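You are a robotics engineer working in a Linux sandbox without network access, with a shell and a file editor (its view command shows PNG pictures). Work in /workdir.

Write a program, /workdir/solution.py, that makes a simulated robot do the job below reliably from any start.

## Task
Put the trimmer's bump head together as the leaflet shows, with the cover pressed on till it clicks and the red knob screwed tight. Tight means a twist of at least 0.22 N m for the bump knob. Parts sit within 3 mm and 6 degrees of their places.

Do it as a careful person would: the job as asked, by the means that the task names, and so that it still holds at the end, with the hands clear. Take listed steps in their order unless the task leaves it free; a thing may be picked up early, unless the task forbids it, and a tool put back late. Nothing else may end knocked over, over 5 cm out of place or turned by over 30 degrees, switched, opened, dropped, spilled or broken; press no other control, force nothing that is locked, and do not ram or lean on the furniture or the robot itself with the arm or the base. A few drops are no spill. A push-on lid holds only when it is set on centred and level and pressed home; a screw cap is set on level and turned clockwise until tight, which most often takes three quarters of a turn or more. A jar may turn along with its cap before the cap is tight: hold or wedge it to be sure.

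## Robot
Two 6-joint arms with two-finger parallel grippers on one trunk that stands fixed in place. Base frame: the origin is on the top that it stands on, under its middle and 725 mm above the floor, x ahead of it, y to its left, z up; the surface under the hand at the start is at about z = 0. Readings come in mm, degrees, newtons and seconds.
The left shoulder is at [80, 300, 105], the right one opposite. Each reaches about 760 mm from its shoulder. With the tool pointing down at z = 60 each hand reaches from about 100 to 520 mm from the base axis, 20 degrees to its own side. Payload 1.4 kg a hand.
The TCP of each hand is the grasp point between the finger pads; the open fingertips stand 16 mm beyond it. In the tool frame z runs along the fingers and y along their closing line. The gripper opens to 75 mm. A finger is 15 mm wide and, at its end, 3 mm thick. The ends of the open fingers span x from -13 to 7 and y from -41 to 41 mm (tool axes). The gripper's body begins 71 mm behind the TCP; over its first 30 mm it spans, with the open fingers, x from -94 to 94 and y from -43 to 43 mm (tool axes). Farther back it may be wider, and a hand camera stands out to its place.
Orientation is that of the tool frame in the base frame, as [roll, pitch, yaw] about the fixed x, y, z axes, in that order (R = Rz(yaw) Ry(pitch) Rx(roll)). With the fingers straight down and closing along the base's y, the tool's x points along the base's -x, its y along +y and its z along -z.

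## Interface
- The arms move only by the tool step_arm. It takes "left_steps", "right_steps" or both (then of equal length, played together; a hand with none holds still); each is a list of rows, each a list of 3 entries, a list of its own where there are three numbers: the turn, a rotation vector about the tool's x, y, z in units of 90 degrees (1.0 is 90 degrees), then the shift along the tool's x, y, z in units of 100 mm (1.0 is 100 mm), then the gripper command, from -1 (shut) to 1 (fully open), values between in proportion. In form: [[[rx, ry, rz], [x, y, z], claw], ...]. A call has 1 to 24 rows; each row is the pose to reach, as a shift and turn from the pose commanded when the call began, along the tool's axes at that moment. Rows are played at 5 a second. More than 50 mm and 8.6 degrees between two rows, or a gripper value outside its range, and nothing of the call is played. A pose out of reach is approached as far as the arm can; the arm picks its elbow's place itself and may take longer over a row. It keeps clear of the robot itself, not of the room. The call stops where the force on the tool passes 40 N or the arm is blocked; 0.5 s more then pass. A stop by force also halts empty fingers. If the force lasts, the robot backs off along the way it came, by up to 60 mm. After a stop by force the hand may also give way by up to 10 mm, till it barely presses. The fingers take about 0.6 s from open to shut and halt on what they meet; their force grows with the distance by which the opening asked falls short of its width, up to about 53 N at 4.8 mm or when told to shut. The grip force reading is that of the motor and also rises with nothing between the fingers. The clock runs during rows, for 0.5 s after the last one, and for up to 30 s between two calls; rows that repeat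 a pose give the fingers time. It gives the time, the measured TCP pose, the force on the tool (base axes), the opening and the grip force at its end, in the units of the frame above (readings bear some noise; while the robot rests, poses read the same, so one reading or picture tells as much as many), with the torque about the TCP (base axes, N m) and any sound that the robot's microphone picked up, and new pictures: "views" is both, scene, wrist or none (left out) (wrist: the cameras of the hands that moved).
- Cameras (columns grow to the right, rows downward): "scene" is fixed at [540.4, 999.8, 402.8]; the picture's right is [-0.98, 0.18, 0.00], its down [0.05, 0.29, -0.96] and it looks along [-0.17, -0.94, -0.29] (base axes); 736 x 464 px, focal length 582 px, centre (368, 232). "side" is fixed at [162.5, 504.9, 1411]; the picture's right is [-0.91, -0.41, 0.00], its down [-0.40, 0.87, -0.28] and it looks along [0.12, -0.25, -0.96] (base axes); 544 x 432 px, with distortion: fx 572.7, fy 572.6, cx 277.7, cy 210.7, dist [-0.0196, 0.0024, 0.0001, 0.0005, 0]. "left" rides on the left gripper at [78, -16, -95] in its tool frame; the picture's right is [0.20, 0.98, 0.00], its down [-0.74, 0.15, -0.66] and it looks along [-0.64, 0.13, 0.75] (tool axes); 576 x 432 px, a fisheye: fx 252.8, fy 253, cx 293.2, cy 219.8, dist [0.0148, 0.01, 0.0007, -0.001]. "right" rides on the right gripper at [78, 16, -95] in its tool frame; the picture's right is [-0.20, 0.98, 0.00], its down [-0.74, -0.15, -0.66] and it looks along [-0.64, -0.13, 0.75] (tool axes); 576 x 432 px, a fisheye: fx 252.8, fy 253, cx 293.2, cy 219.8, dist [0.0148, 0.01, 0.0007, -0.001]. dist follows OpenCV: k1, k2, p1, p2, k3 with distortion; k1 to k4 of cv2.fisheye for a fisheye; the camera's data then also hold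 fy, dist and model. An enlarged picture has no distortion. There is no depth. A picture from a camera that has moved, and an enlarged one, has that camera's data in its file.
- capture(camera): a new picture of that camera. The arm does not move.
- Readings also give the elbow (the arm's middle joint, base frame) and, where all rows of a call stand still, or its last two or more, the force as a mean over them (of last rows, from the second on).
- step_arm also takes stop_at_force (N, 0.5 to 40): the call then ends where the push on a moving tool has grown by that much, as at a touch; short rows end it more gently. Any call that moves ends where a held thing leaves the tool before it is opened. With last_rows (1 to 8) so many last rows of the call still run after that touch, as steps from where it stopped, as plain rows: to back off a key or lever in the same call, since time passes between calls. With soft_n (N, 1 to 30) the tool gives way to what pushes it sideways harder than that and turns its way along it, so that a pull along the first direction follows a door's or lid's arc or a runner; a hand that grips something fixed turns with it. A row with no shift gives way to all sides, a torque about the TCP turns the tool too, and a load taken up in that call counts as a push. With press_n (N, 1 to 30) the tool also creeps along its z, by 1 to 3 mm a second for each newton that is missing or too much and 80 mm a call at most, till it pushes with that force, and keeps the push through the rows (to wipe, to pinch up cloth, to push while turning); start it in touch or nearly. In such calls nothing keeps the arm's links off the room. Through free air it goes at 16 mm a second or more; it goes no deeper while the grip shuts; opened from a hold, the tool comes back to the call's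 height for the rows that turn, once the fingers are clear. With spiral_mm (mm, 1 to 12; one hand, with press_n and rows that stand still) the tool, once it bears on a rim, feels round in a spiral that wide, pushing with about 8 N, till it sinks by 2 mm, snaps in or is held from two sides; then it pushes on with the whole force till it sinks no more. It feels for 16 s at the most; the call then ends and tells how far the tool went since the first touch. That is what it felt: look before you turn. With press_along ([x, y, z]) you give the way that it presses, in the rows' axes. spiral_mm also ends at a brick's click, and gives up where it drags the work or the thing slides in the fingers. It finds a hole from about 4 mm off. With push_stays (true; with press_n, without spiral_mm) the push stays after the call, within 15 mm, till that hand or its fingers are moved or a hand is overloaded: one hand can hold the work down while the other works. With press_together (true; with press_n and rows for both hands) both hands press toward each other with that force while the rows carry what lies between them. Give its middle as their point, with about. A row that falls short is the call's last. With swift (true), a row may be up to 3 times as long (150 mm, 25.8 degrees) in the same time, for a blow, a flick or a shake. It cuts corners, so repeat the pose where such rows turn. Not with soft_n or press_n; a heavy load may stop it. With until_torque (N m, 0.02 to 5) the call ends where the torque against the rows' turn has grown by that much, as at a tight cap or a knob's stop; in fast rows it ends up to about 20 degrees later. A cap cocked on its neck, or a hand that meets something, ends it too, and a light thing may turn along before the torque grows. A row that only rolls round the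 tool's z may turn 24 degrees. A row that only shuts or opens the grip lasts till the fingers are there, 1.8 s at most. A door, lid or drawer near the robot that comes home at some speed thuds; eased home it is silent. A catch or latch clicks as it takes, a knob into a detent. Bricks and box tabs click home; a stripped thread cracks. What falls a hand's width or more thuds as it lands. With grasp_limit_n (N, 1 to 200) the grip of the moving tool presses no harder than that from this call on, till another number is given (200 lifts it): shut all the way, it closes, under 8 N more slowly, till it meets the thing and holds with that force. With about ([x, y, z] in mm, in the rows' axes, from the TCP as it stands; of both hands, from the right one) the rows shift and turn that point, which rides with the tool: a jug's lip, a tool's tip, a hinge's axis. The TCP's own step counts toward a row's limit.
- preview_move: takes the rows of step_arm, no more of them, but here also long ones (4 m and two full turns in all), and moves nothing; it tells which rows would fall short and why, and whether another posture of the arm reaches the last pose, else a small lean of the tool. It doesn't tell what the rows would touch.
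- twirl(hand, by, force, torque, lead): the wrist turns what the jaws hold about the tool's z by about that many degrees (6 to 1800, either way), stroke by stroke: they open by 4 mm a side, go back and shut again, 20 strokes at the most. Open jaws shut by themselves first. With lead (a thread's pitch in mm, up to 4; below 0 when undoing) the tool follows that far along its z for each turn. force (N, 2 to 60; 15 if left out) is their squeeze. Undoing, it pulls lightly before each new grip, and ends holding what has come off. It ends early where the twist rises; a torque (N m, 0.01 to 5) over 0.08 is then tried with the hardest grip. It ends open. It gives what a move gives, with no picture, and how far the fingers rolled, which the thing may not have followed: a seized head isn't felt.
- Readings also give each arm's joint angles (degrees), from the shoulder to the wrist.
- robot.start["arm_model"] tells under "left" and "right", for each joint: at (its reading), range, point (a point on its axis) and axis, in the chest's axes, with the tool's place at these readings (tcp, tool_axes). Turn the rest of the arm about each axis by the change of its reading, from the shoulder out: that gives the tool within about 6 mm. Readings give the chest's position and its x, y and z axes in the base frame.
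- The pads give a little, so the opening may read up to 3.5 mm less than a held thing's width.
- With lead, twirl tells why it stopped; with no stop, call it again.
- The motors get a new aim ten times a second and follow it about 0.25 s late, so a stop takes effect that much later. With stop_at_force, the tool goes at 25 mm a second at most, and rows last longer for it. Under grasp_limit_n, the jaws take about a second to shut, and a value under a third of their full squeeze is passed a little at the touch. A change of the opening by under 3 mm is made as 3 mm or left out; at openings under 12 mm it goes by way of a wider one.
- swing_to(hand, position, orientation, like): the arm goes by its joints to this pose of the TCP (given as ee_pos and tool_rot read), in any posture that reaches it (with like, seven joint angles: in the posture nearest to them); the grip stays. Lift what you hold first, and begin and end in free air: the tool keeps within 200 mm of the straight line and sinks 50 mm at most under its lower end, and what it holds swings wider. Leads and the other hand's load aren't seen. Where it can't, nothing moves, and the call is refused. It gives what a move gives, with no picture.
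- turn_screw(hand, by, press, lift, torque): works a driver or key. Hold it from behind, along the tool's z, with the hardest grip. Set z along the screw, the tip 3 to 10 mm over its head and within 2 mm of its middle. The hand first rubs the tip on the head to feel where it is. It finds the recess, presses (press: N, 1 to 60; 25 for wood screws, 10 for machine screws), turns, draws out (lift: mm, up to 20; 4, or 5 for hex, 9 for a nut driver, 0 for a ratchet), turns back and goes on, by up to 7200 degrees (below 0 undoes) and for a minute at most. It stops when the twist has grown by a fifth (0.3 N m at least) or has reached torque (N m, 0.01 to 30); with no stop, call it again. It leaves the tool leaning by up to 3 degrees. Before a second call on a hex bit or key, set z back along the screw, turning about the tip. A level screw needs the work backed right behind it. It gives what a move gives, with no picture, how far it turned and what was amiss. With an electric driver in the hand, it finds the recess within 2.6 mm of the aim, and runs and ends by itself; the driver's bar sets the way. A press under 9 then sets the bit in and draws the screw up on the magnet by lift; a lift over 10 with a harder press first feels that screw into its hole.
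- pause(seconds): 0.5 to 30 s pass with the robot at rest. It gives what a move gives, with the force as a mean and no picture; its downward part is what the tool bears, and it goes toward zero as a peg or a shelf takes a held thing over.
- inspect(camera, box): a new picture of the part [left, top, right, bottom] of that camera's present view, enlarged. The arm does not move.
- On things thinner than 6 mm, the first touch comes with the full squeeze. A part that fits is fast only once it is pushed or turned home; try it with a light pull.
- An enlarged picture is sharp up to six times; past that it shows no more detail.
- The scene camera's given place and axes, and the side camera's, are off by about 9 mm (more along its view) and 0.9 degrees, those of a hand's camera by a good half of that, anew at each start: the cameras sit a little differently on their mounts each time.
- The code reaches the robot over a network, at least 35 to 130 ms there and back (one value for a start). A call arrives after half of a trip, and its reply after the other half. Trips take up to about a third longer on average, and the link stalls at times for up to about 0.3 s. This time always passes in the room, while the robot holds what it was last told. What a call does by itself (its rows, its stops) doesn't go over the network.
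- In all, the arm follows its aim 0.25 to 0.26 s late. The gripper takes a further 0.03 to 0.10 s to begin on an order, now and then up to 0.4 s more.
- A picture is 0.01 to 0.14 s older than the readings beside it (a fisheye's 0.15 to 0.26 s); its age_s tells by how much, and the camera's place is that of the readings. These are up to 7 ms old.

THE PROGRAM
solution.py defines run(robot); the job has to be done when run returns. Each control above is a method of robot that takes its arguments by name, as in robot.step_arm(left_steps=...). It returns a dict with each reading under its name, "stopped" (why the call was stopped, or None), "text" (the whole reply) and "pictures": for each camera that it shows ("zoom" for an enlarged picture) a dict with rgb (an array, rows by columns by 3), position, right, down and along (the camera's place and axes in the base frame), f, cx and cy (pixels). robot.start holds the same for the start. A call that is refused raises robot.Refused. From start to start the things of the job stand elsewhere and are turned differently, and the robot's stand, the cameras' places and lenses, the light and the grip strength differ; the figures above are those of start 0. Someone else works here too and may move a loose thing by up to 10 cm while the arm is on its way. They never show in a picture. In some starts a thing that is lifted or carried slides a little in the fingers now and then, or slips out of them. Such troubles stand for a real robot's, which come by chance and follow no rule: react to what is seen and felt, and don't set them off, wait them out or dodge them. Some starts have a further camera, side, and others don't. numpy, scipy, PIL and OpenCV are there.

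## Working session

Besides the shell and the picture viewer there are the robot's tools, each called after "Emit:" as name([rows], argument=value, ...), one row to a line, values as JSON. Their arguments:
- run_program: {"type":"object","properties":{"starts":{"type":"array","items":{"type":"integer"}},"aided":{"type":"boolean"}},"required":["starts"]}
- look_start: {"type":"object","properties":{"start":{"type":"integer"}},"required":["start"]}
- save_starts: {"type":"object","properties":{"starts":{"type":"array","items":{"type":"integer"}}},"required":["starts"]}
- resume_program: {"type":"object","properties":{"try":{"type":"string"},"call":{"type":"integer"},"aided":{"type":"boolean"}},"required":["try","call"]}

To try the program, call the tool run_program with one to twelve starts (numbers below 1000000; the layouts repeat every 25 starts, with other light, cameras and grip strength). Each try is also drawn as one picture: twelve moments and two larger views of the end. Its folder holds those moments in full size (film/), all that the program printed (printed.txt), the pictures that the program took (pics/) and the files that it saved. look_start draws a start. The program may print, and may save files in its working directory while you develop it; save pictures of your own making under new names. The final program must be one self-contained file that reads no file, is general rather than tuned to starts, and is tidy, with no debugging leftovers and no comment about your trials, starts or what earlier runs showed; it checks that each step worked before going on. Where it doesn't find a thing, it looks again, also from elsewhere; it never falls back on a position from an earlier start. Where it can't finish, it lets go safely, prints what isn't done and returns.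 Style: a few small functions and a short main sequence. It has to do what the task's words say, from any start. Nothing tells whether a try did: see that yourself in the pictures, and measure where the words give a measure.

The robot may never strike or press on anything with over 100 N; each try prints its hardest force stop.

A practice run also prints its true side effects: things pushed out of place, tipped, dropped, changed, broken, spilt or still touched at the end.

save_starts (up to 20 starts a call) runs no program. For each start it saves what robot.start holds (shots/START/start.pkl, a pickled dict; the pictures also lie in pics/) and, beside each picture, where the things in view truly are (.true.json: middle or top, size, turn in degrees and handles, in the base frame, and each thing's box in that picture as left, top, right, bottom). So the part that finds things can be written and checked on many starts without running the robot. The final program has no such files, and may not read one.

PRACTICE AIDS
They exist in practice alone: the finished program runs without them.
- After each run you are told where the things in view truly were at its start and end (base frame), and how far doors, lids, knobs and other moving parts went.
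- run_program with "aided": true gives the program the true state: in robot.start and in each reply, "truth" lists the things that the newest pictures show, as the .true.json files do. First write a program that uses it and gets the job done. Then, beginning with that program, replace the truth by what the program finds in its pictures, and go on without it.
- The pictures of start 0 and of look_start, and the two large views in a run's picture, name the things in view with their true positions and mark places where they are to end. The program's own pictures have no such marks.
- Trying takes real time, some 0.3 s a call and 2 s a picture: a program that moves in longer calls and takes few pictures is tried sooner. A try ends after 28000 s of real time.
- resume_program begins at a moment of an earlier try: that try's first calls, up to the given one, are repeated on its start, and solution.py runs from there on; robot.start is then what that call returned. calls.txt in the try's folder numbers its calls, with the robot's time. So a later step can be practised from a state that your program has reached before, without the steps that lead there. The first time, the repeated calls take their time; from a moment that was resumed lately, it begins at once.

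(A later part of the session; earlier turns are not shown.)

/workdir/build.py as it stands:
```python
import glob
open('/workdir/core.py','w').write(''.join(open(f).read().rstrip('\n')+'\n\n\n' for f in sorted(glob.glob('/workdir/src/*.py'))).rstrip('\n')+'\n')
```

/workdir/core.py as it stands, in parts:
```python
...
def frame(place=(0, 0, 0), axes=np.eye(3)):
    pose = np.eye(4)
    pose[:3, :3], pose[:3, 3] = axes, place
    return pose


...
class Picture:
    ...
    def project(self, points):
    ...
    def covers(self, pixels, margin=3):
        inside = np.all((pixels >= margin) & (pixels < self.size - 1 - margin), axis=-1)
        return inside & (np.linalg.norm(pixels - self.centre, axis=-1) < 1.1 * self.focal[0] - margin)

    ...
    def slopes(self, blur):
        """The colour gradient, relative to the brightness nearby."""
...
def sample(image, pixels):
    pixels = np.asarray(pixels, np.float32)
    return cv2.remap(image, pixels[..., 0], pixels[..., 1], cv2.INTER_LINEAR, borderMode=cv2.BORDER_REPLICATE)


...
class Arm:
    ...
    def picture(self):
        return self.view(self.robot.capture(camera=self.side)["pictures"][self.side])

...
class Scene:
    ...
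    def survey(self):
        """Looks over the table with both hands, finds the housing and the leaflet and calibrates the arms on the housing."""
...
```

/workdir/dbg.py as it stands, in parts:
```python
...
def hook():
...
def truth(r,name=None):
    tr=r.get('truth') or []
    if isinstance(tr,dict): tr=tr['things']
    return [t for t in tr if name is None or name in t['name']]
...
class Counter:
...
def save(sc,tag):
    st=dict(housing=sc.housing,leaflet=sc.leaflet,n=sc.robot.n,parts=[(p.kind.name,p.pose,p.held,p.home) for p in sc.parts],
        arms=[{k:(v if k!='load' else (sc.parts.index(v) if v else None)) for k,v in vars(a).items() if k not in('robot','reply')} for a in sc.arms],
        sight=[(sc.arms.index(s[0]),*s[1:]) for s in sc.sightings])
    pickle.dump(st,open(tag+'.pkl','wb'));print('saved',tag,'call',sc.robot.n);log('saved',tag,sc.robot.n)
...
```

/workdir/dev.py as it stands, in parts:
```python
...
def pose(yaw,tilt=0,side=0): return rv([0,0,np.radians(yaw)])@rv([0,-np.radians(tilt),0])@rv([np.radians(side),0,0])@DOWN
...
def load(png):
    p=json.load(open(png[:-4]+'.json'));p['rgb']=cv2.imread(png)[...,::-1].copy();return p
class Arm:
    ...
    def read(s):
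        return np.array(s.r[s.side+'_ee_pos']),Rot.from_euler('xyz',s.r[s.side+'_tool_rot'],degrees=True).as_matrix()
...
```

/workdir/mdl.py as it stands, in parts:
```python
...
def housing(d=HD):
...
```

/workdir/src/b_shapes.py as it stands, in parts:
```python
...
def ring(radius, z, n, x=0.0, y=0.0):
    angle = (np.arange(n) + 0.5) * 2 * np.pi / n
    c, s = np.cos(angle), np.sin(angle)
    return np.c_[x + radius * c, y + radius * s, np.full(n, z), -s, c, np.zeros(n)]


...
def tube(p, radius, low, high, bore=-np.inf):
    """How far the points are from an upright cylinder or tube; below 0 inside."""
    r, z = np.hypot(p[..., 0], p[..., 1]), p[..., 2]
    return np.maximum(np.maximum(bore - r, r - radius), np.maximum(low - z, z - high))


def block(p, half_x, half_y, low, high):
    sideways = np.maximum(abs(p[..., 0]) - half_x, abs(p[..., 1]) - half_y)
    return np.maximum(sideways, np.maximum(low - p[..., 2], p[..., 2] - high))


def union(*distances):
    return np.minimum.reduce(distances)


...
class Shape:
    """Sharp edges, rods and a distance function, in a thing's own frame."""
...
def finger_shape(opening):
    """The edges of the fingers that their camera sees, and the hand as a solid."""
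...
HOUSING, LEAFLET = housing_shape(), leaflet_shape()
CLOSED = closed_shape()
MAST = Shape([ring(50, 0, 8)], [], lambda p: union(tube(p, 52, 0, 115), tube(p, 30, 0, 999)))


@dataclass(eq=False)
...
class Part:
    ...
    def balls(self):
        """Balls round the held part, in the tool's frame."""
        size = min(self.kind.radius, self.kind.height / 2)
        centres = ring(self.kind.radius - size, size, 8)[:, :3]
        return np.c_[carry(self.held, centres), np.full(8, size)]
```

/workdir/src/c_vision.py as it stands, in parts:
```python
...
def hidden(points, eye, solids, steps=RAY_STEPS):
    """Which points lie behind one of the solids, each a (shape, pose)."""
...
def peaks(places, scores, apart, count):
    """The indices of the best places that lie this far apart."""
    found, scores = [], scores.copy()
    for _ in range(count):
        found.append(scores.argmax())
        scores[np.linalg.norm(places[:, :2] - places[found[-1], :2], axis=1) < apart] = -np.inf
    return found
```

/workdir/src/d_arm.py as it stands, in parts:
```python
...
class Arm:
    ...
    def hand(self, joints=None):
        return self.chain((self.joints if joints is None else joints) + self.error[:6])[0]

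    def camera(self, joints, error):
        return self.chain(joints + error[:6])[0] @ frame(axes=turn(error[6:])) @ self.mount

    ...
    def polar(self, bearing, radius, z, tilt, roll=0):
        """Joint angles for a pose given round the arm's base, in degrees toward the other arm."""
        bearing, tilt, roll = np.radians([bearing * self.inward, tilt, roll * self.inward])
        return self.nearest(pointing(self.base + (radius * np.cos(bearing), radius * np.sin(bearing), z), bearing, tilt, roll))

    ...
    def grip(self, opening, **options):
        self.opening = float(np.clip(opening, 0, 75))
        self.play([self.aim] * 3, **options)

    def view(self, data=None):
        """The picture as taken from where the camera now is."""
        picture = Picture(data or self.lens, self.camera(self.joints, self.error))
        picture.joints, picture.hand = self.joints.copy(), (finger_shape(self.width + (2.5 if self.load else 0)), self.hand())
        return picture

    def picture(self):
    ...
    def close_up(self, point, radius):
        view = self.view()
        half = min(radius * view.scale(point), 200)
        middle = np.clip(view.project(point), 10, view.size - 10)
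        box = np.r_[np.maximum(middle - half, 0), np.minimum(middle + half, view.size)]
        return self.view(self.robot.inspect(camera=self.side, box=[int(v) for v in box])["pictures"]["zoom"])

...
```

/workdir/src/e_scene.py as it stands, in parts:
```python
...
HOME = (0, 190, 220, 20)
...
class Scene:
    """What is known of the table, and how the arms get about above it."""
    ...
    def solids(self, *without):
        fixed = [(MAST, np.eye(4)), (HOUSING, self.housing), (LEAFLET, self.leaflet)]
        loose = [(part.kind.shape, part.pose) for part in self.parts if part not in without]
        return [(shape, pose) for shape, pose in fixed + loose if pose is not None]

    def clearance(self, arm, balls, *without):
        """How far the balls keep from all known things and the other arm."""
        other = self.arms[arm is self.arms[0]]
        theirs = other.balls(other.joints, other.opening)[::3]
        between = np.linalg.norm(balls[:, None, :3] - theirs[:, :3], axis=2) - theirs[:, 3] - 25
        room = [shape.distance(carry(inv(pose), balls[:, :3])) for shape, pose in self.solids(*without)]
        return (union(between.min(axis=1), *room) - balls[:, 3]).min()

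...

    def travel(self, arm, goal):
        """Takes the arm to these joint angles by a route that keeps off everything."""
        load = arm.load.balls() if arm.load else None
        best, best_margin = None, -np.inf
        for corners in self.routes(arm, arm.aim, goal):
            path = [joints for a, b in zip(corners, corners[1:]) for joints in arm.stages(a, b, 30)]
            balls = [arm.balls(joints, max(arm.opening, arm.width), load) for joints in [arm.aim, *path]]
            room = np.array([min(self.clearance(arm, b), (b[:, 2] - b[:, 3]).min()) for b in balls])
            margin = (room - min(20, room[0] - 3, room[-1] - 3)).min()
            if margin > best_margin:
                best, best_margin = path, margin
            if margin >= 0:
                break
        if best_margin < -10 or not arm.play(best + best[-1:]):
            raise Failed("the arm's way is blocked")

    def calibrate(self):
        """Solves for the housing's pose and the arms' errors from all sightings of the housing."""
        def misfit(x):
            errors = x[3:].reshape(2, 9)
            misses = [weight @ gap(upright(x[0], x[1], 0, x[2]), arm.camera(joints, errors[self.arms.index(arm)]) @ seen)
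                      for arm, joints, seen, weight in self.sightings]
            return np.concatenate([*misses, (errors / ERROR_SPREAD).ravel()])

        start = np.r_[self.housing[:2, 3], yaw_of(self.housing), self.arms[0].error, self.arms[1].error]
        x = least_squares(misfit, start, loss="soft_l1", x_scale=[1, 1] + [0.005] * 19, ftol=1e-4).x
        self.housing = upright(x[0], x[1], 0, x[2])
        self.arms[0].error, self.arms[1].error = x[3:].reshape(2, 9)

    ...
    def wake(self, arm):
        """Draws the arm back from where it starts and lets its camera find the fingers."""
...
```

View /workdir/tmp/v.png

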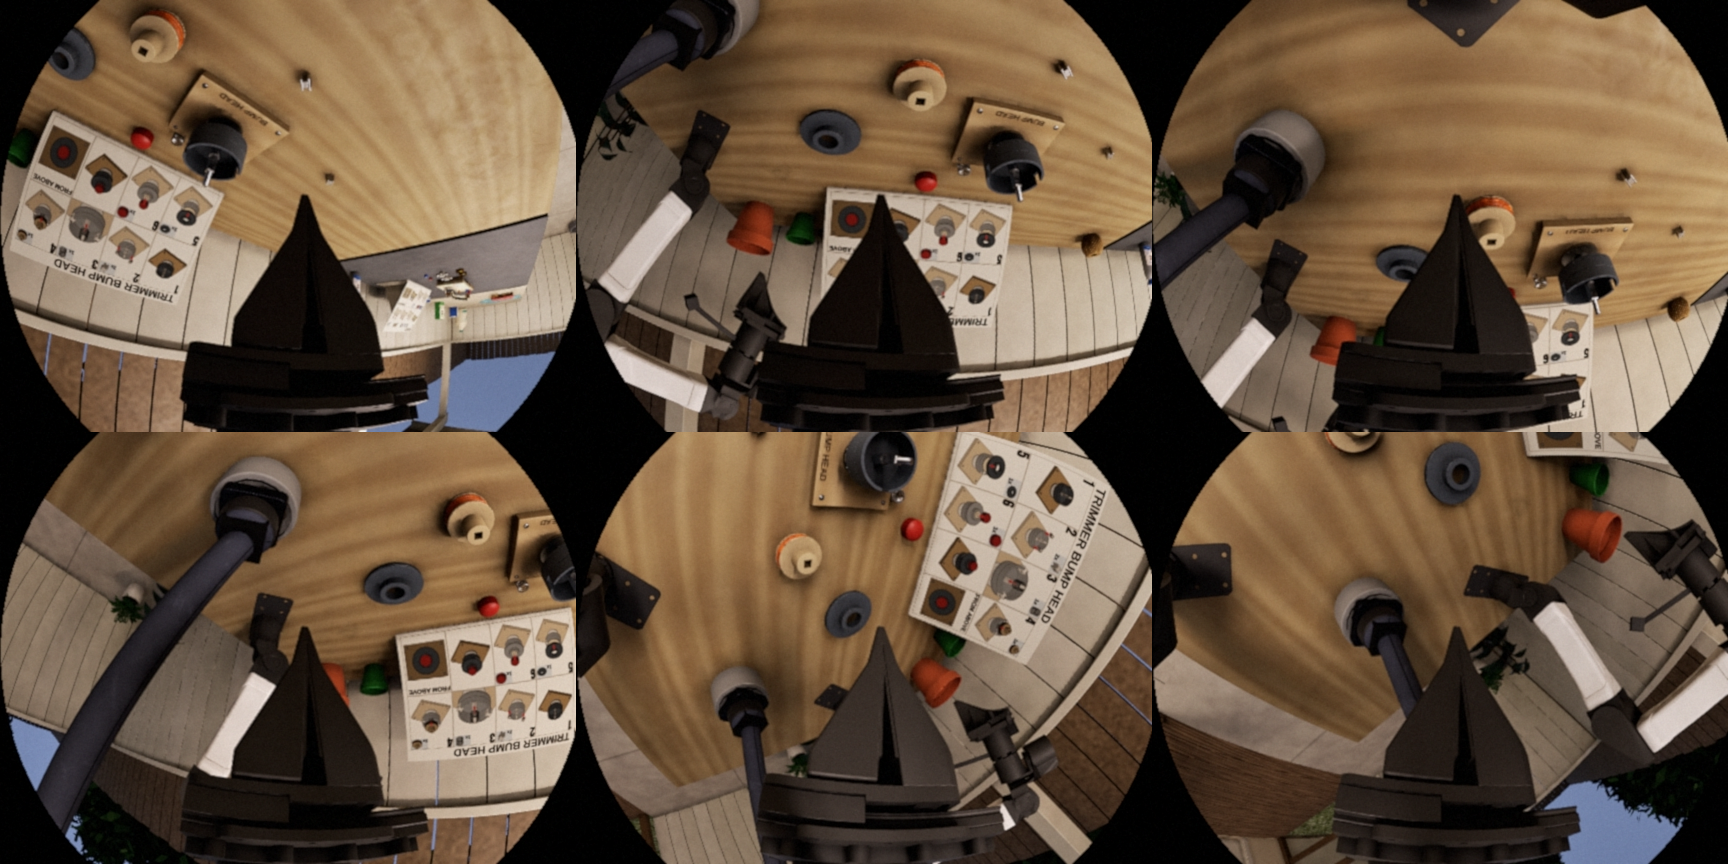

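```bash
cd /workdir && python3 - <<'E'
import pickle,numpy as np,core,cv2,json
from core import *
S=pickle.load(open('tmp/survey.pkl','rb'))
ims=[S[k]['views'][1]['data']['rgb'] for k in S]
a=np.vstack([np.hstack(ims[i:i+3]) for i in (0,3,6)]);cv2.imwrite('tmp/v.png',a[...,::-1]);print(list(S))
E
```

```text
[0, 10, 11, 14, 16, 2, 22, 5, 7]
```

View /workdir/tmp/v.png

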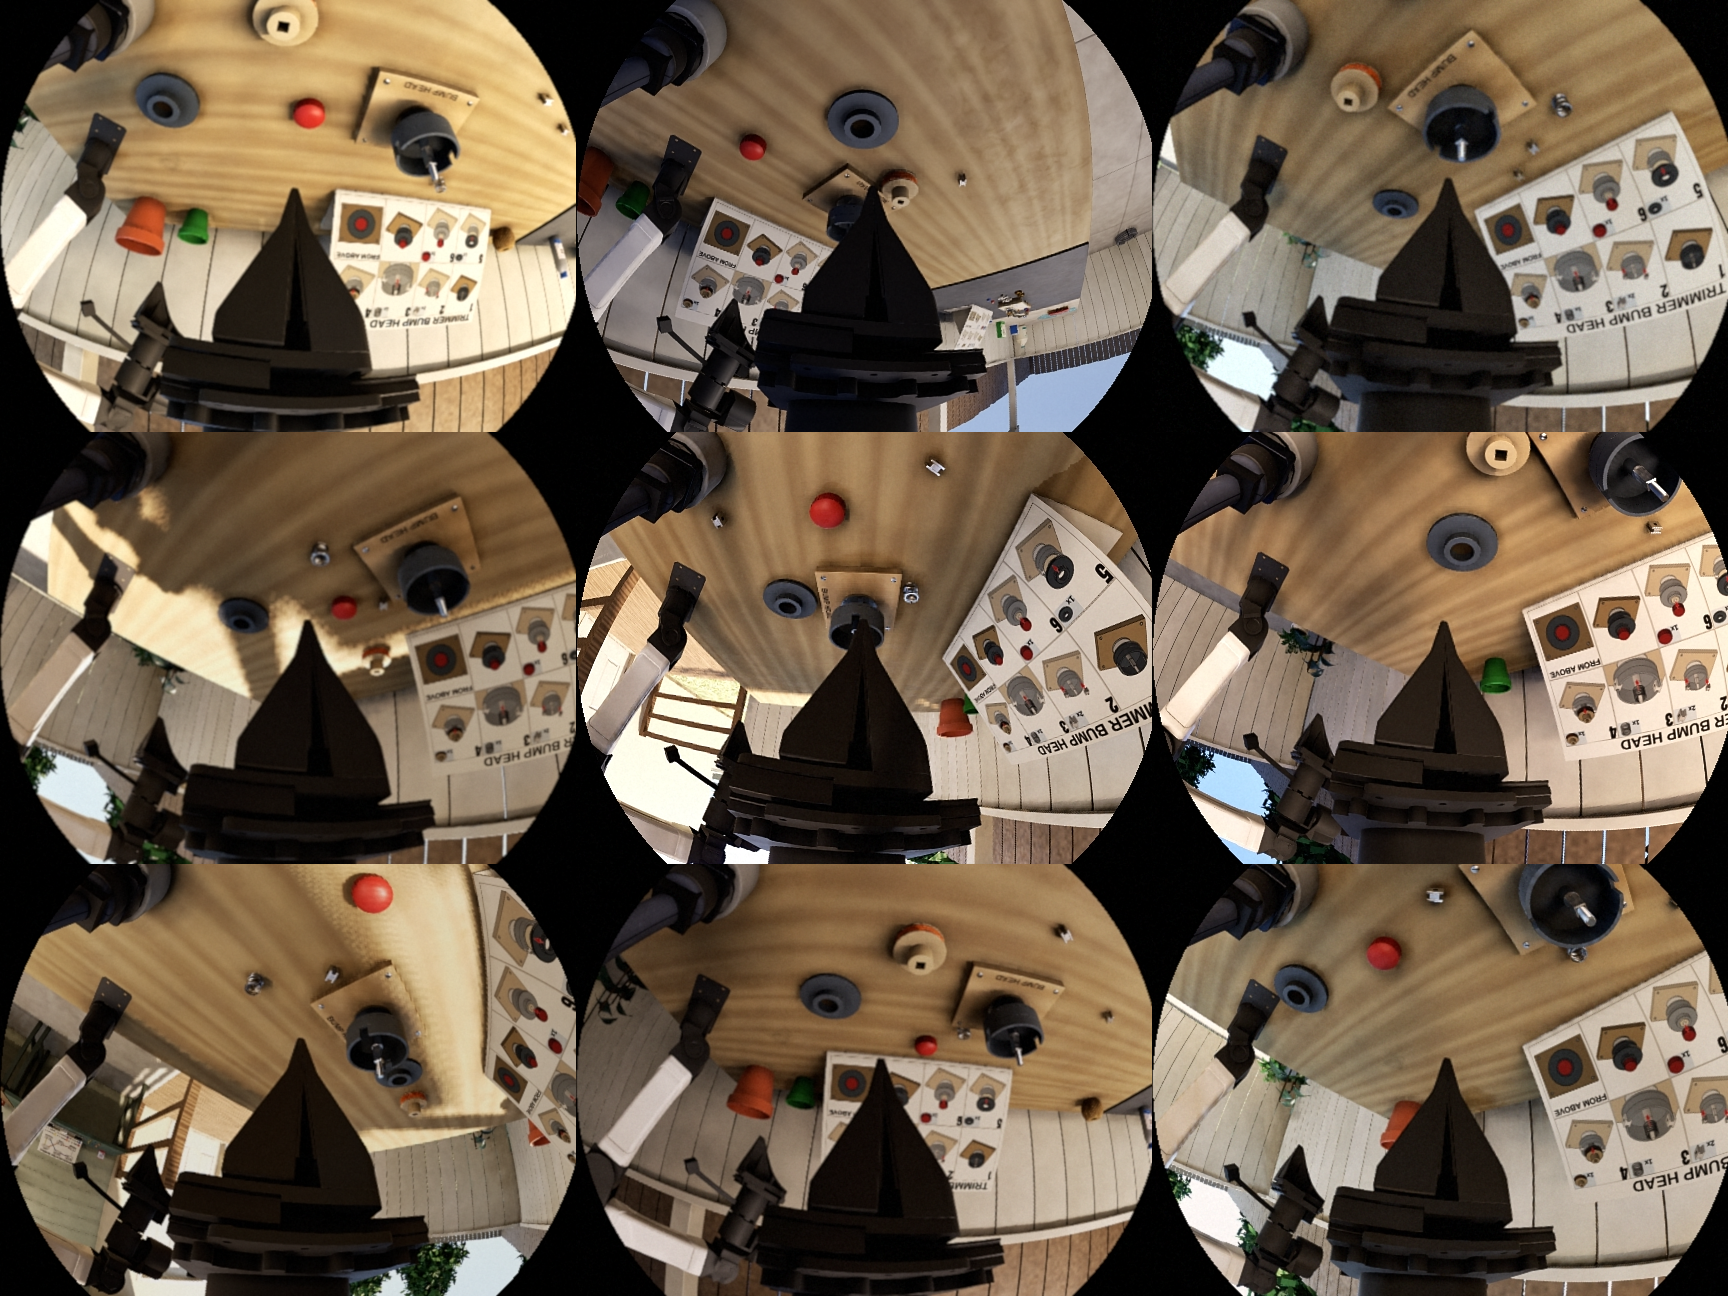

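```bash
cd /workdir && cat > t20.py <<'E'
import pickle,numpy as np,core,cv2,json,sys
from core import *
S=pickle.load(open('tmp/survey.pkl','rb'))
v=S[0]['views'][0];print({k:type(x) for k,x in v.items()})
def busy(picture):
    gx,gy=picture.slopes(0.7)
    xx,xy,yy=(cv2.GaussianBlur((a*b).sum(axis=2),(0,0),2.5) for a,b in ((gx,gx),(gx,gy),(gy,gy)))
    return np.sqrt(np.maximum((xx+yy)/2-np.hypot((xx-yy)/2,xy),0))
ims=[]
for k in S:
    v=S[k]['views'][1];p=Picture(v['data'],v['cal'])
    b=busy(p);ims.append(np.hstack([np.clip(b*2500,0,255).astype(np.uint8)]))
a=np.vstack([np.hstack(ims[i:i+3]) for i in (0,3,6)]);cv2.imwrite('tmp/v.png',a)
E
python3 t20.py
```

```text
{'side': <class 'str'>, 'data': <class 'dict'>, 'hand': <class 'numpy.ndarray'>, 'cal': <class 'numpy.ndarray'>, 'raw': <class 'numpy.ndarray'>, 'rawhand': <class 'numpy.ndarray'>}
```

View /workdir/tmp/v.png

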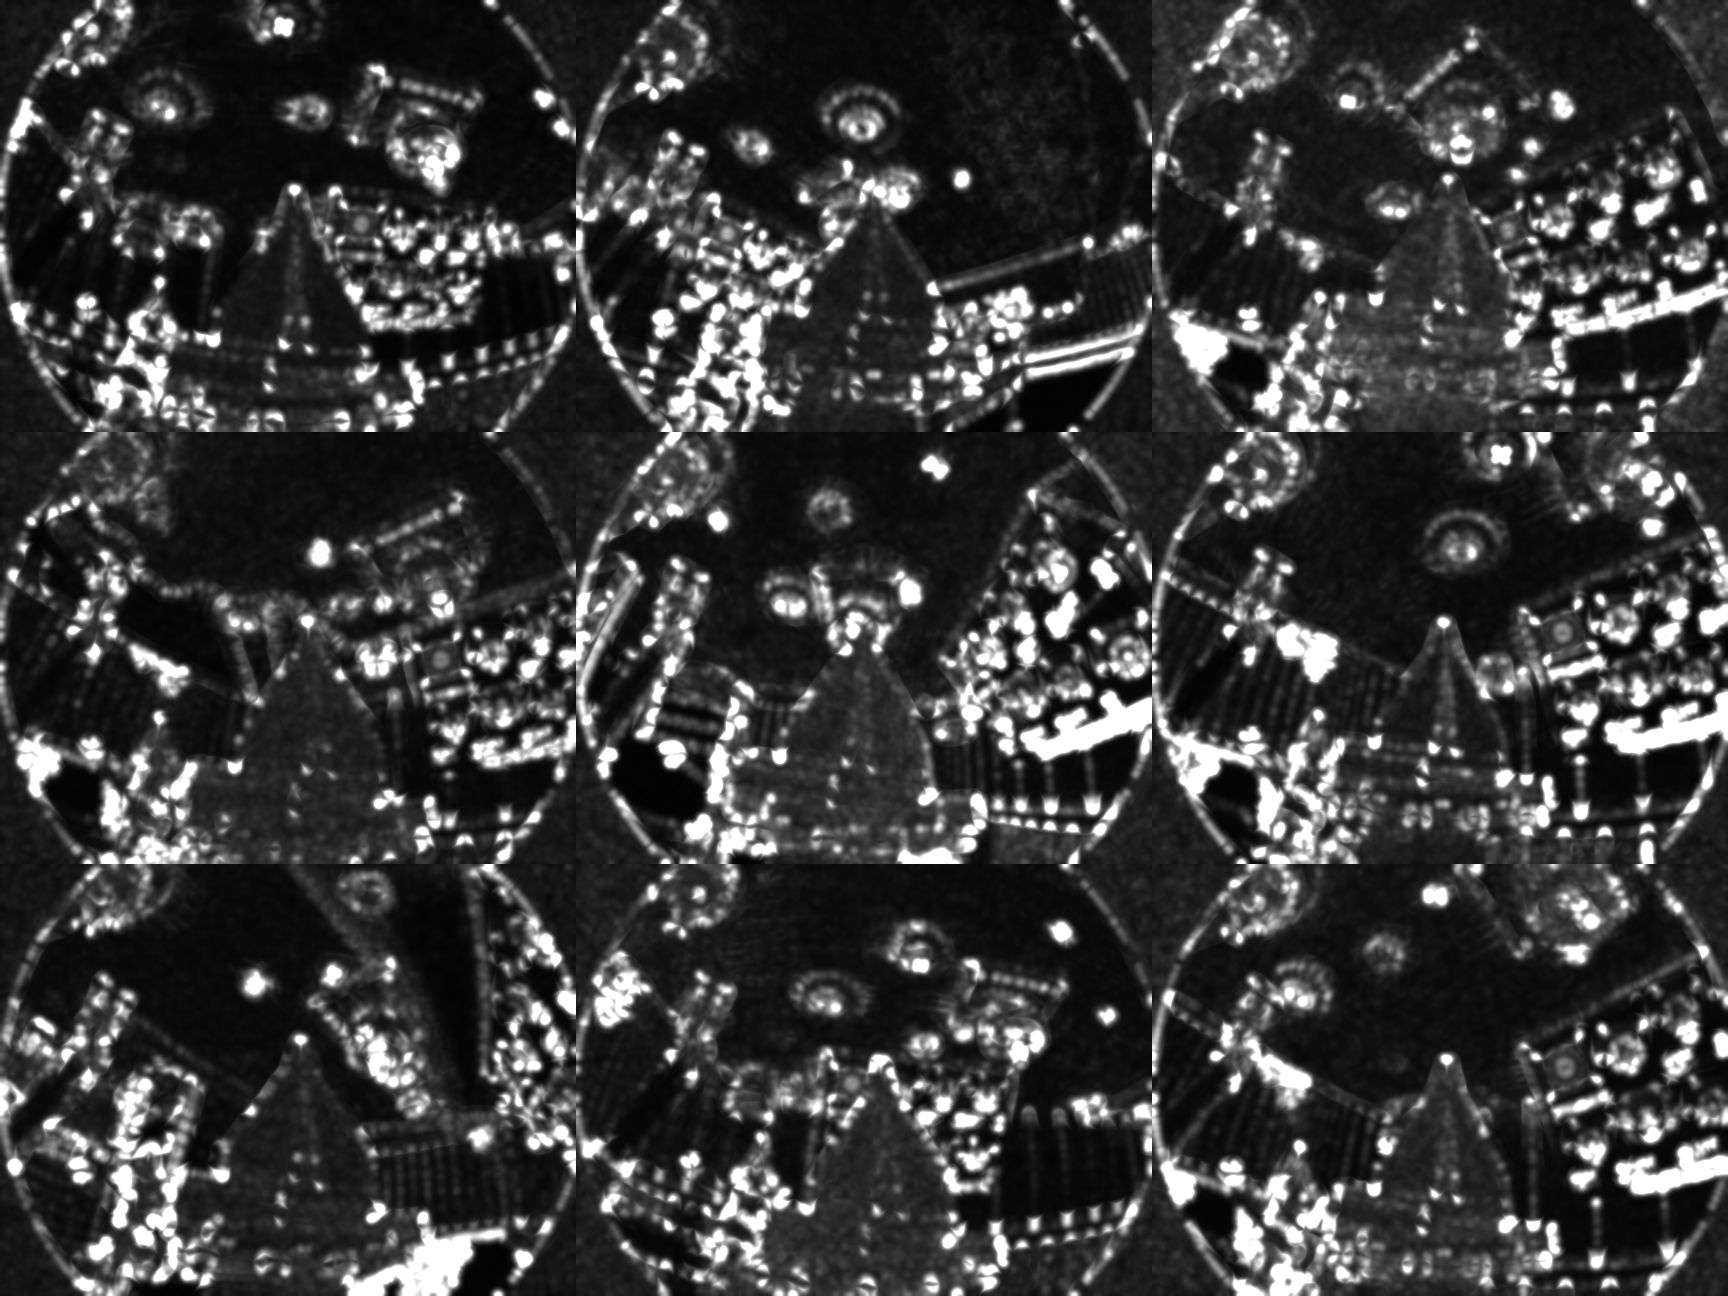

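```bash
cd /workdir && git init -q . 2>/dev/null; mv src/f_plan.py src/g_plan.py && mv src/g_hand.py src/h_hand.py && cat > t21.py <<'E'
import pickle,numpy as np,core,cv2,json,sys
from core import *
S=pickle.load(open('tmp/survey.pkl','rb'))
ims=[]
for k in (0,10,16):
  for side,y in (('left',-300),('right',300)):
    g=np.mgrid[-100:220:1,y-160:y+160:1,2:3].reshape(3,-1).T
    best=max([v for v in S[k]['views'] ],key=lambda v:Picture(v['data'],v['cal']).covers(Picture(v['data'],v['cal']).project(g)).mean()*(v['side']==side))
    p=Picture(best['data'],best['cal']);im=sample(p.rgb,p.project(g).reshape(320,320,2)).copy()
    for t in range(0,320,20): im[t,::4]=255;im[::4,t]=255
    im[160,:]=(255,0,0);im[:,160]=(255,0,0);ims.append(im)
cv2.imwrite('tmp/v.png',cv2.resize(np.vstack([np.hstack(ims[:3]),np.hstack(ims[3:])])[...,::-1],None,fx=1.5,fy=1.5))
E
python3 t21.py
```

```text
(no output)
```

View /workdir/tmp/v.png

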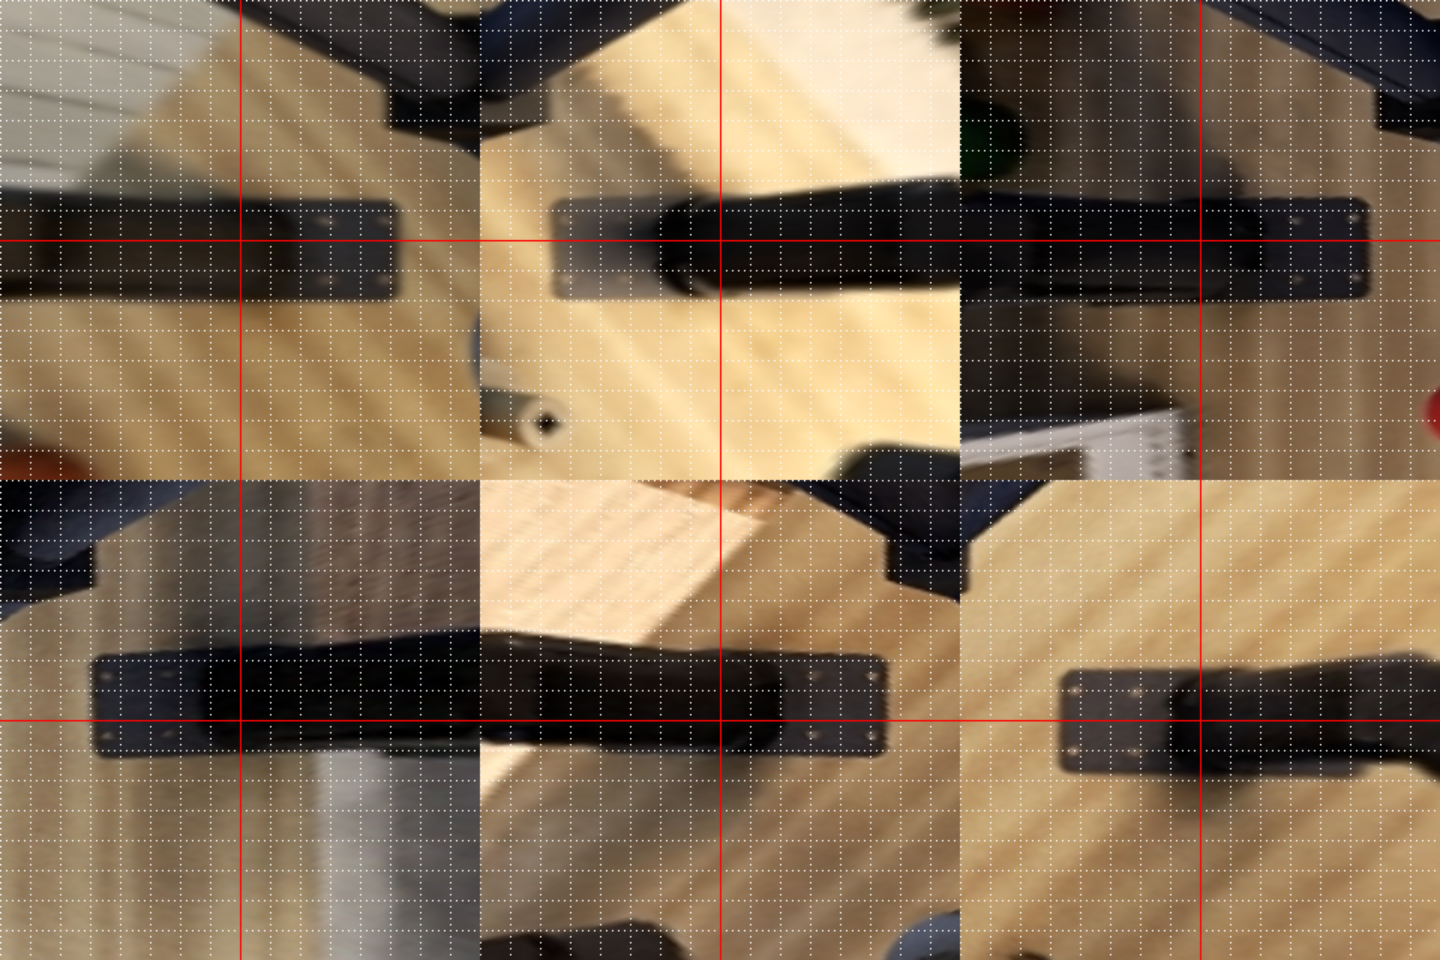

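```bash
cd /workdir && rm -rf .git && python3 - <<'E'
import re
p='src/b_shapes.py';s=open(p).read()
s=s.replace('''MAST = Shape([ring(50, 0, 8)], [], lambda p: union(tube(p, 52, 0, 115), tube(p, 30, 0, 999)))
''','''MAST = Shape([ring(50, 0, 8)], [], lambda p: union(tube(p, 52, 0, 115), tube(p, 30, 0, 999)))
FOOT = Shape([ring(40, 0, 8)], [], lambda p: union(block(p, 36, 102, 0, 14), tube(p, 40, 0, 130)))
''')
open(p,'w').write(s)
p='src/e_scene.py';s=open(p).read()
s=s.replace("fixed = [(MAST, np.eye(4)), (HOUSING, self.housing), (LEAFLET, self.leaflet)]","fixed = [(MAST, np.eye(4)), (HOUSING, self.housing), (LEAFLET, self.leaflet), *((FOOT, frame(arm.base)) for arm in self.arms)]")
s=s.replace('''    def travel(self, arm, goal):
        """Takes the arm to these joint angles by a route that keeps off everything."""
''','''    def travel(self, arm, goal):
        """Takes the arm to these joint angles by a route that keeps off everything."""
''')
open(p,'w').write(s)
p='src/d_arm.py';s=open(p).read()
s=s.replace('''    def view(self, data=None):
        """The picture as taken from where the camera now is."""
        picture = Picture(data or self.lens, self.camera(self.joints, self.error))
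        picture.joints, picture.hand = self.joints.copy(), (finger_shape(self.width + (2.5 if self.load else 0)), self.hand())
        return picture
''','''    def view(self, data=None, joints=None):
        """The picture as taken at these joint angles, or from where the camera now is."""
        joints = self.joints.copy() if joints is None else joints
        picture = Picture(data or self.lens, self.camera(joints, self.error))
        picture.joints, picture.hand = joints, (finger_shape(self.width + (2.5 if self.load else 0)), self.hand(joints))
        return picture
''')
open(p,'w').write(s)
E
cat > src/f_find.py <<'E'
# ------------------------------------------------------------------ finding the loose parts

def in_view(scene, picture, points):
    """Which points the picture shows from near by and from well above."""
    eye = picture.pose[:3, 3]
    rays = points - eye
    distance = np.linalg.norm(rays, axis=1)
    seen = picture.covers(picture.project(points), 20) & (distance < 560) & (-rays[:, 2] > 0.55 * distance)
    past_fingers = eye + 170 * rays[seen] / distance[seen, None]
    seen[seen] = ~(hidden(past_fingers, eye, [picture.hand], np.arange(0, 130, 5.0))
                   | hidden(points[seen], eye, scene.solids(), np.r_[0:40:5, 40:330:15.0]))
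    return seen


def table_points(scene, step):
    points = np.mgrid[-40:760:step, -640:640:step, 12:13].reshape(3, -1).T.astype(float)
    return points[np.linalg.norm(points - scene.housing[:3, 3], axis=1) < 480]


def busy_spots(scene, picture):
    """Places on the table where edges of all directions meet, as they don't on bare wood."""
    gx, gy = picture.slopes(0.7)
    xx, xy, yy = (cv2.GaussianBlur((a * b).sum(axis=2), (0, 0), 2.5) for a, b in ((gx, gx), (gx, gy), (gy, gy)))
    corners = np.sqrt(np.maximum((xx + yy) / 2 - np.hypot((xx - yy) / 2, xy), 0))
    points = table_points(scene, 3)
    u, v = (picture.project(points) + 0.5).astype(int).clip(0, picture.size - 1).T
    crest = (corners > 0.03) & (corners > 0.9 * cv2.dilate(corners, np.ones((7, 7))))
    points, strength = points[crest[v, u]], corners[v, u][crest[v, u]]
    seen = in_view(scene, picture, points)
    points, strength = points[seen], strength[seen]
    return [points[i] for i in peaks(points, strength, 25, 12)]


def lookouts(scene):
    """Safe places from which a hand can look at the table, as (arm, joint angles)."""
    places = [(bearing, radius, z, tilt, roll) for bearing in range(-40, 90, 25)
              for radius, z, tilt, roll in ((170, 190, 0, 0), (290, 200, 12, 0), (260, 250, 25, 95), (260, 250, 25, -95))]
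    options = [(arm, arm.polar(*place)) for arm in scene.arms for place in places]
    return [(arm, joints) for arm, joints in options if scene.clearance(arm, arm.balls(joints, 0)) > 30]
E
python3 - <<'E'
p='/workdir/src/c_vision.py';s=open(p).read()
s=s.replace('''    for _ in range(count):
        found.append(scores.argmax())''','''    while len(found) < count and np.isfinite(scores).any():
        found.append(scores.argmax())''')
open(p,'w').write(s)
p='/workdir/src/e_scene.py';s=open(p).read()
s=s.replace('''    def calibrate(self):''','''    def use(self, arm):
        """Makes room for this arm."""
        other = self.arms[arm is self.arms[0]]
        if abs(other.aim - other.polar(*HOME)).max() > 0.1:
            self.travel(other, other.polar(*HOME))

    def calibrate(self):''')
open(p,'w').write(s)
E
python3 build.py; cat > solution.py <<'E'
import sys; sys.path.insert(0,'/workdir')
from dbg import *
def run(robot):
    hook();robot=Counter(robot);sc=Scene(robot);t0=time.time()
    for a in sc.arms: sc.wake(a)
    sc.survey();save(sc,'s0')
    pts=table_points(sc,25);L=lookouts(sc)
    for a in sc.arms: a.grip(0)
    V=np.array([in_view(sc,a.view(joints=j),pts) for a,j in L]);w=np.exp(-np.linalg.norm(pts-sc.housing[:3,3],axis=1)/200)
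    D=[];t1=time.time()
    for k in range(4):
        i=(V@w).argmax();w[V[i]]*=.25;a,j=L[i];sc.use(a);sc.travel(a,j)
        r=robot.capture(camera=a.side);pic=a.view(r['pictures'][a.side]);Z=[]
        for s in busy_spots(sc,pic):
            z=a.close_up(s,75);Z.append((s,z.rgb,z.focal,z.centre,z.pose))
        D.append(dict(data=r['pictures'][a.side],pose=pic.pose,hand=a.hand(),width=a.width,zooms=Z,truth=truth(r),side=a.side,j=j))
    pickle.dump(dict(looks=D,housing=sc.housing,leaflet=sc.leaflet,truth=truth(robot.start)),open('looks.pkl','wb'))
    print('survey %.0f looks %.0f'%(t1-t0,time.time()-t1),[len(d['zooms']) for d in D],len(L))
E
```

```text
(no output)
```

Emit:
run_program(starts=[5,7,14,16,21,22], aided=true)

```text
start 5: the program ran to its end; ended at 107 s after 103 calls; force stops 0; side effects: none; picture: runs/032_start5/film.png
truly, at the start (base frame, mm): line eyelet middle [329.0, 248.0, 8.0], turned 97.0 degrees; line eyelet middle [541.0, 297.0, 8.0], turned 77.0 degrees; coil spring middle [430.0, 39.0, 12.0], turned -135.0 degrees; line spool middle [249.0, 78.0, 24.0], turned -45.0 degrees; spool cover middle [236.0, -88.0, 11.0], turned 50.0 degrees; bump knob middle [431.0, -43.0, 13.0], turned -86.0 degrees; flower pot middle [382.0, -410.0, 37.0], turned -135.0 degrees; flower pot middle [269.0, -481.0, 60.0], turned -135.0 degrees; leaflet middle [549.0, -149.0, 133.0], turned -136.0 degrees
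truly, at the end (base frame, mm): line eyelet middle [329.0, 248.0, 8.0], turned 97.0 degrees; line eyelet middle [541.0, 297.0, 8.0], turned 77.0 degrees; coil spring middle [430.0, 39.0, 12.0], turned -135.0 degrees; line spool middle [249.0, 78.0, 24.0], turned -45.0 degrees; spool cover middle [236.0, -88.0, 11.0], turned 50.0 degrees; bump knob middle [431.0, -43.0, 13.0], turned -86.0 degrees; leaflet middle [549.0, -149.0, 133.0], turned -136.0 degrees; flower pot middle [382.0, -410.0, 37.0], turned -135.0 degrees
saved s0 call 42
survey 112 looks 66 [12, 12, 12, 12] 42

start 7: the program ran to its end; ended at 102 s after 99 calls; force stops 0; side effects: none; picture: runs/032_start7/film.png
truly, at the start (base frame, mm): line eyelet middle [277.0, 372.0, 8.0], turned 137.0 degrees; line eyelet middle [148.0, 115.0, 8.0], turned 138.0 degrees; coil spring middle [289.0, 219.0, 12.0], turned 59.0 degrees; line spool middle [9.0, 144.0, 24.0], turned -173.0 degrees; spool cover middle [115.0, -146.0, 11.0], turned -150.0 degrees; bump knob middle [166.0, 14.0, 13.0], turned -147.0 degrees; leaflet middle [487.0, 302.0, 133.0], turned -78.0 degrees; flower pot middle [530.0, -300.0, 60.0], turned -90.0 degrees; flower pot middle [560.0, -170.0, 37.0], turned -90.0 degrees
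truly, at the end (base frame, mm): line eyelet middle [277.0, 372.0, 8.0], turned 137.0 degrees; line eyelet middle [148.0, 115.0, 8.0], turned 138.0 degrees; coil spring middle [289.0, 219.0, 12.0], turned 59.0 degrees; line spool middle [9.0, 144.0, 24.0], turned -173.0 degrees; spool cover middle [115.0, -146.0, 11.0], turned -150.0 degrees; bump knob middle [166.0, 14.0, 13.0], turned -147.0 degrees; leaflet middle [487.0, 302.0, 133.0], turned -78.0 degrees; flower pot middle [560.0, -170.0, 37.0], turned -90.0 degrees; flower pot middle [530.0, -300.0, 60.0], turned -90.0 degrees
saved s0 call 40
survey 114 looks 58 [12, 12, 12, 12] 40

start 14: the program ran to its end; ended at 113 s after 103 calls; force stops 0; side effects: none; picture: runs/032_start14/film.png
truly, at the start (base frame, mm): line eyelet middle [412.0, 87.0, 8.0], turned -114.0 degrees; line eyelet middle [266.0, 406.0, 8.0], turned -15.0 degrees; coil spring middle [271.0, 62.0, 12.0], turned 179.0 degrees; line spool middle [562.0, 1.0, 24.0], turned -118.0 degrees; spool cover middle [303.0, -140.0, 11.0], turned 70.0 degrees; bump knob middle [385.0, 27.0, 13.0], turned -146.0 degrees; leaflet middle [635.0, 287.0, 133.0], turned -93.0 degrees; flower pot middle [680.0, -350.0, 60.0], turned -90.0 degrees; flower pot middle [710.0, -220.0, 37.0], turned -90.0 degrees
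truly, at the end (base frame, mm): line eyelet middle [412.0, 87.0, 8.0], turned -114.0 degrees; line eyelet middle [266.0, 406.0, 8.0], turned -15.0 degrees; coil spring middle [271.0, 62.0, 12.0], turned 179.0 degrees; line spool middle [562.0, 1.0, 24.0], turned -118.0 degrees; spool cover middle [303.0, -140.0, 11.0], turned 70.0 degrees; bump knob middle [385.0, 27.0, 13.0], turned -146.0 degrees; leaflet middle [635.0, 287.0, 133.0], turned -93.0 degrees
saved s0 call 41
survey 105 looks 69 [12, 12, 12, 12] 40

start 16: the program ran to its end; ended at 108 s after 102 calls; force stops 0; side effects: none; picture: runs/032_start16/film.png
truly, at the start (base frame, mm): line eyelet middle [223.0, 179.0, 8.0], turned 106.0 degrees; line eyelet middle [74.0, -59.0, 8.0], turned -125.0 degrees; coil spring middle [367.0, 34.0, 12.0], turned 132.0 degrees; line spool middle [494.0, -219.0, 24.0], turned 11.0 degrees; spool cover middle [245.0, -139.0, 11.0], turned 72.0 degrees; bump knob middle [184.0, 49.0, 13.0], turned -19.0 degrees; leaflet middle [533.0, 173.0, 133.0], turned -47.0 degrees; twine ball middle [212.0, 537.0, 34.0], turned -45.0 degrees
truly, at the end (base frame, mm): line eyelet middle [223.0, 179.0, 8.0], turned 106.0 degrees; line eyelet middle [74.0, -59.0, 8.0], turned -125.0 degrees; coil spring middle [367.0, 34.0, 12.0], turned 132.0 degrees; line spool middle [494.0, -219.0, 24.0], turned 11.0 degrees; spool cover middle [245.0, -139.0, 11.0], turned 72.0 degrees; bump knob middle [184.0, 49.0, 13.0], turned -19.0 degrees; twine ball middle [212.0, 537.0, 34.0], turned -45.0 degrees; leaflet middle [533.0, 173.0, 133.0], turned -47.0 degrees
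saved s0 call 42
survey 106 looks 68 [12, 12, 12, 12] 39

start 21: the program ran to its end; ended at 135 s after 106 calls; force stops 0; side effects: none; picture: runs/032_start21/film.png
truly, at the start (base frame, mm): line eyelet middle [494.0, 142.0, 8.0], turned 107.0 degrees; line eyelet middle [476.0, 259.0, 8.0], turned 35.0 degrees; coil spring middle [316.0, 142.0, 12.0], turned 55.0 degrees; line spool middle [275.0, 266.0, 24.0], turned 28.0 degrees; spool cover middle [254.0, -214.0, 11.0], turned 92.0 degrees; bump knob middle [239.0, 106.0, 13.0], turned -119.0 degrees; flower pot middle [346.0, -445.0, 37.0], turned -135.0 degrees; flower pot middle [233.0, -516.0, 60.0], turned -135.0 degrees; leaflet middle [683.0, -27.0, 133.0], turned -143.0 degrees
truly, at the end (base frame, mm): line eyelet middle [494.0, 142.0, 8.0], turned 107.0 degrees; line eyelet middle [476.0, 259.0, 8.0], turned 35.0 degrees; coil spring middle [316.0, 142.0, 12.0], turned 55.0 degrees; line spool middle [275.0, 266.0, 24.0], turned 28.0 degrees; spool cover middle [254.0, -214.0, 11.0], turned 92.0 degrees; bump knob middle [239.0, 106.0, 13.0], turned -119.0 degrees; flower pot middle [346.0, -445.0, 37.0], turned -135.0 degrees; flower pot middle [233.0, -516.0, 60.0], turned -135.0 degrees
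saved s0 call 41
survey 121 looks 78 [12, 12, 12, 12] 42

start 22: the program ran to its end; ended at 119 s after 105 calls; force stops 0; side effects: none; picture: runs/032_start22/film.png
truly, at the start (base frame, mm): line eyelet middle [272.0, 89.0, 8.0], turned -148.0 degrees; line eyelet middle [18.0, 164.0, 8.0], turned -15.0 degrees; coil spring middle [222.0, -6.0, 12.0], turned -62.0 degrees; line spool middle [664.0, 75.0, 24.0], turned -77.0 degrees; spool cover middle [543.0, 79.0, 11.0], turned -98.0 degrees; bump knob middle [203.0, 187.0, 13.0], turned 136.0 degrees; leaflet middle [451.0, 374.0, 133.0], turned -6.0 degrees; flower pot middle [770.0, 460.0, 37.0], turned 0.0 degrees
truly, at the end (base frame, mm): line eyelet middle [272.0, 89.0, 8.0], turned -148.0 degrees; line eyelet middle [18.0, 164.0, 8.0], turned -15.0 degrees; coil spring middle [222.0, -6.0, 12.0], turned -62.0 degrees; line spool middle [664.0, 75.0, 24.0], turned -77.0 degrees; spool cover middle [543.0, 79.0, 11.0], turned -98.0 degrees; bump knob middle [203.0, 187.0, 13.0], turned 136.0 degrees; leaflet middle [451.0, 374.0, 133.0], turned -6.0 degrees
saved s0 call 42
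survey 116 looks 74 [12, 12, 12, 12] 34
```

```bash
cd /workdir && cat > t22.py <<'E'
import pickle,numpy as np,core,cv2,json,sys
from core import *
ims=[]
for s in (5,7,14):
    D=pickle.load(open(f'runs/032_start{s}/looks.pkl','rb'))
    for d in D['looks']:
        p=Picture(d['data'],d['pose']);im=np.ascontiguousarray(p.rgb[...,::-1])
        for i,z in enumerate(d['zooms']):
            c=p.project(z[0]).astype(int);cv2.circle(im,tuple(c),9,(0,255,0),1);cv2.putText(im,str(i),tuple(c+(9,-5)),0,.45,(255,255,0),1)
        ims.append(im)
    print([z[1].shape for z in d['zooms']][:3],D['housing'][:3,3])
cv2.imwrite('tmp/v.png',cv2.resize(np.vstack([np.hstack(ims[i:i+4]) for i in (0,4,8)]),None,fx=.85,fy=.85,interpolation=cv2.INTER_AREA))
E
python3 t22.py
```

```text
[(576, 576, 3), (576, 576, 3), (576, 576, 3)] [426.47926732 113.18109867   0.        ]
[(576, 576, 3), (576, 576, 3), (576, 576, 3)] [200.08392235 227.72886876   0.        ]
[(576, 576, 3), (576, 576, 3), (576, 576, 3)] [346.67191554 168.28366759   0.        ]
```

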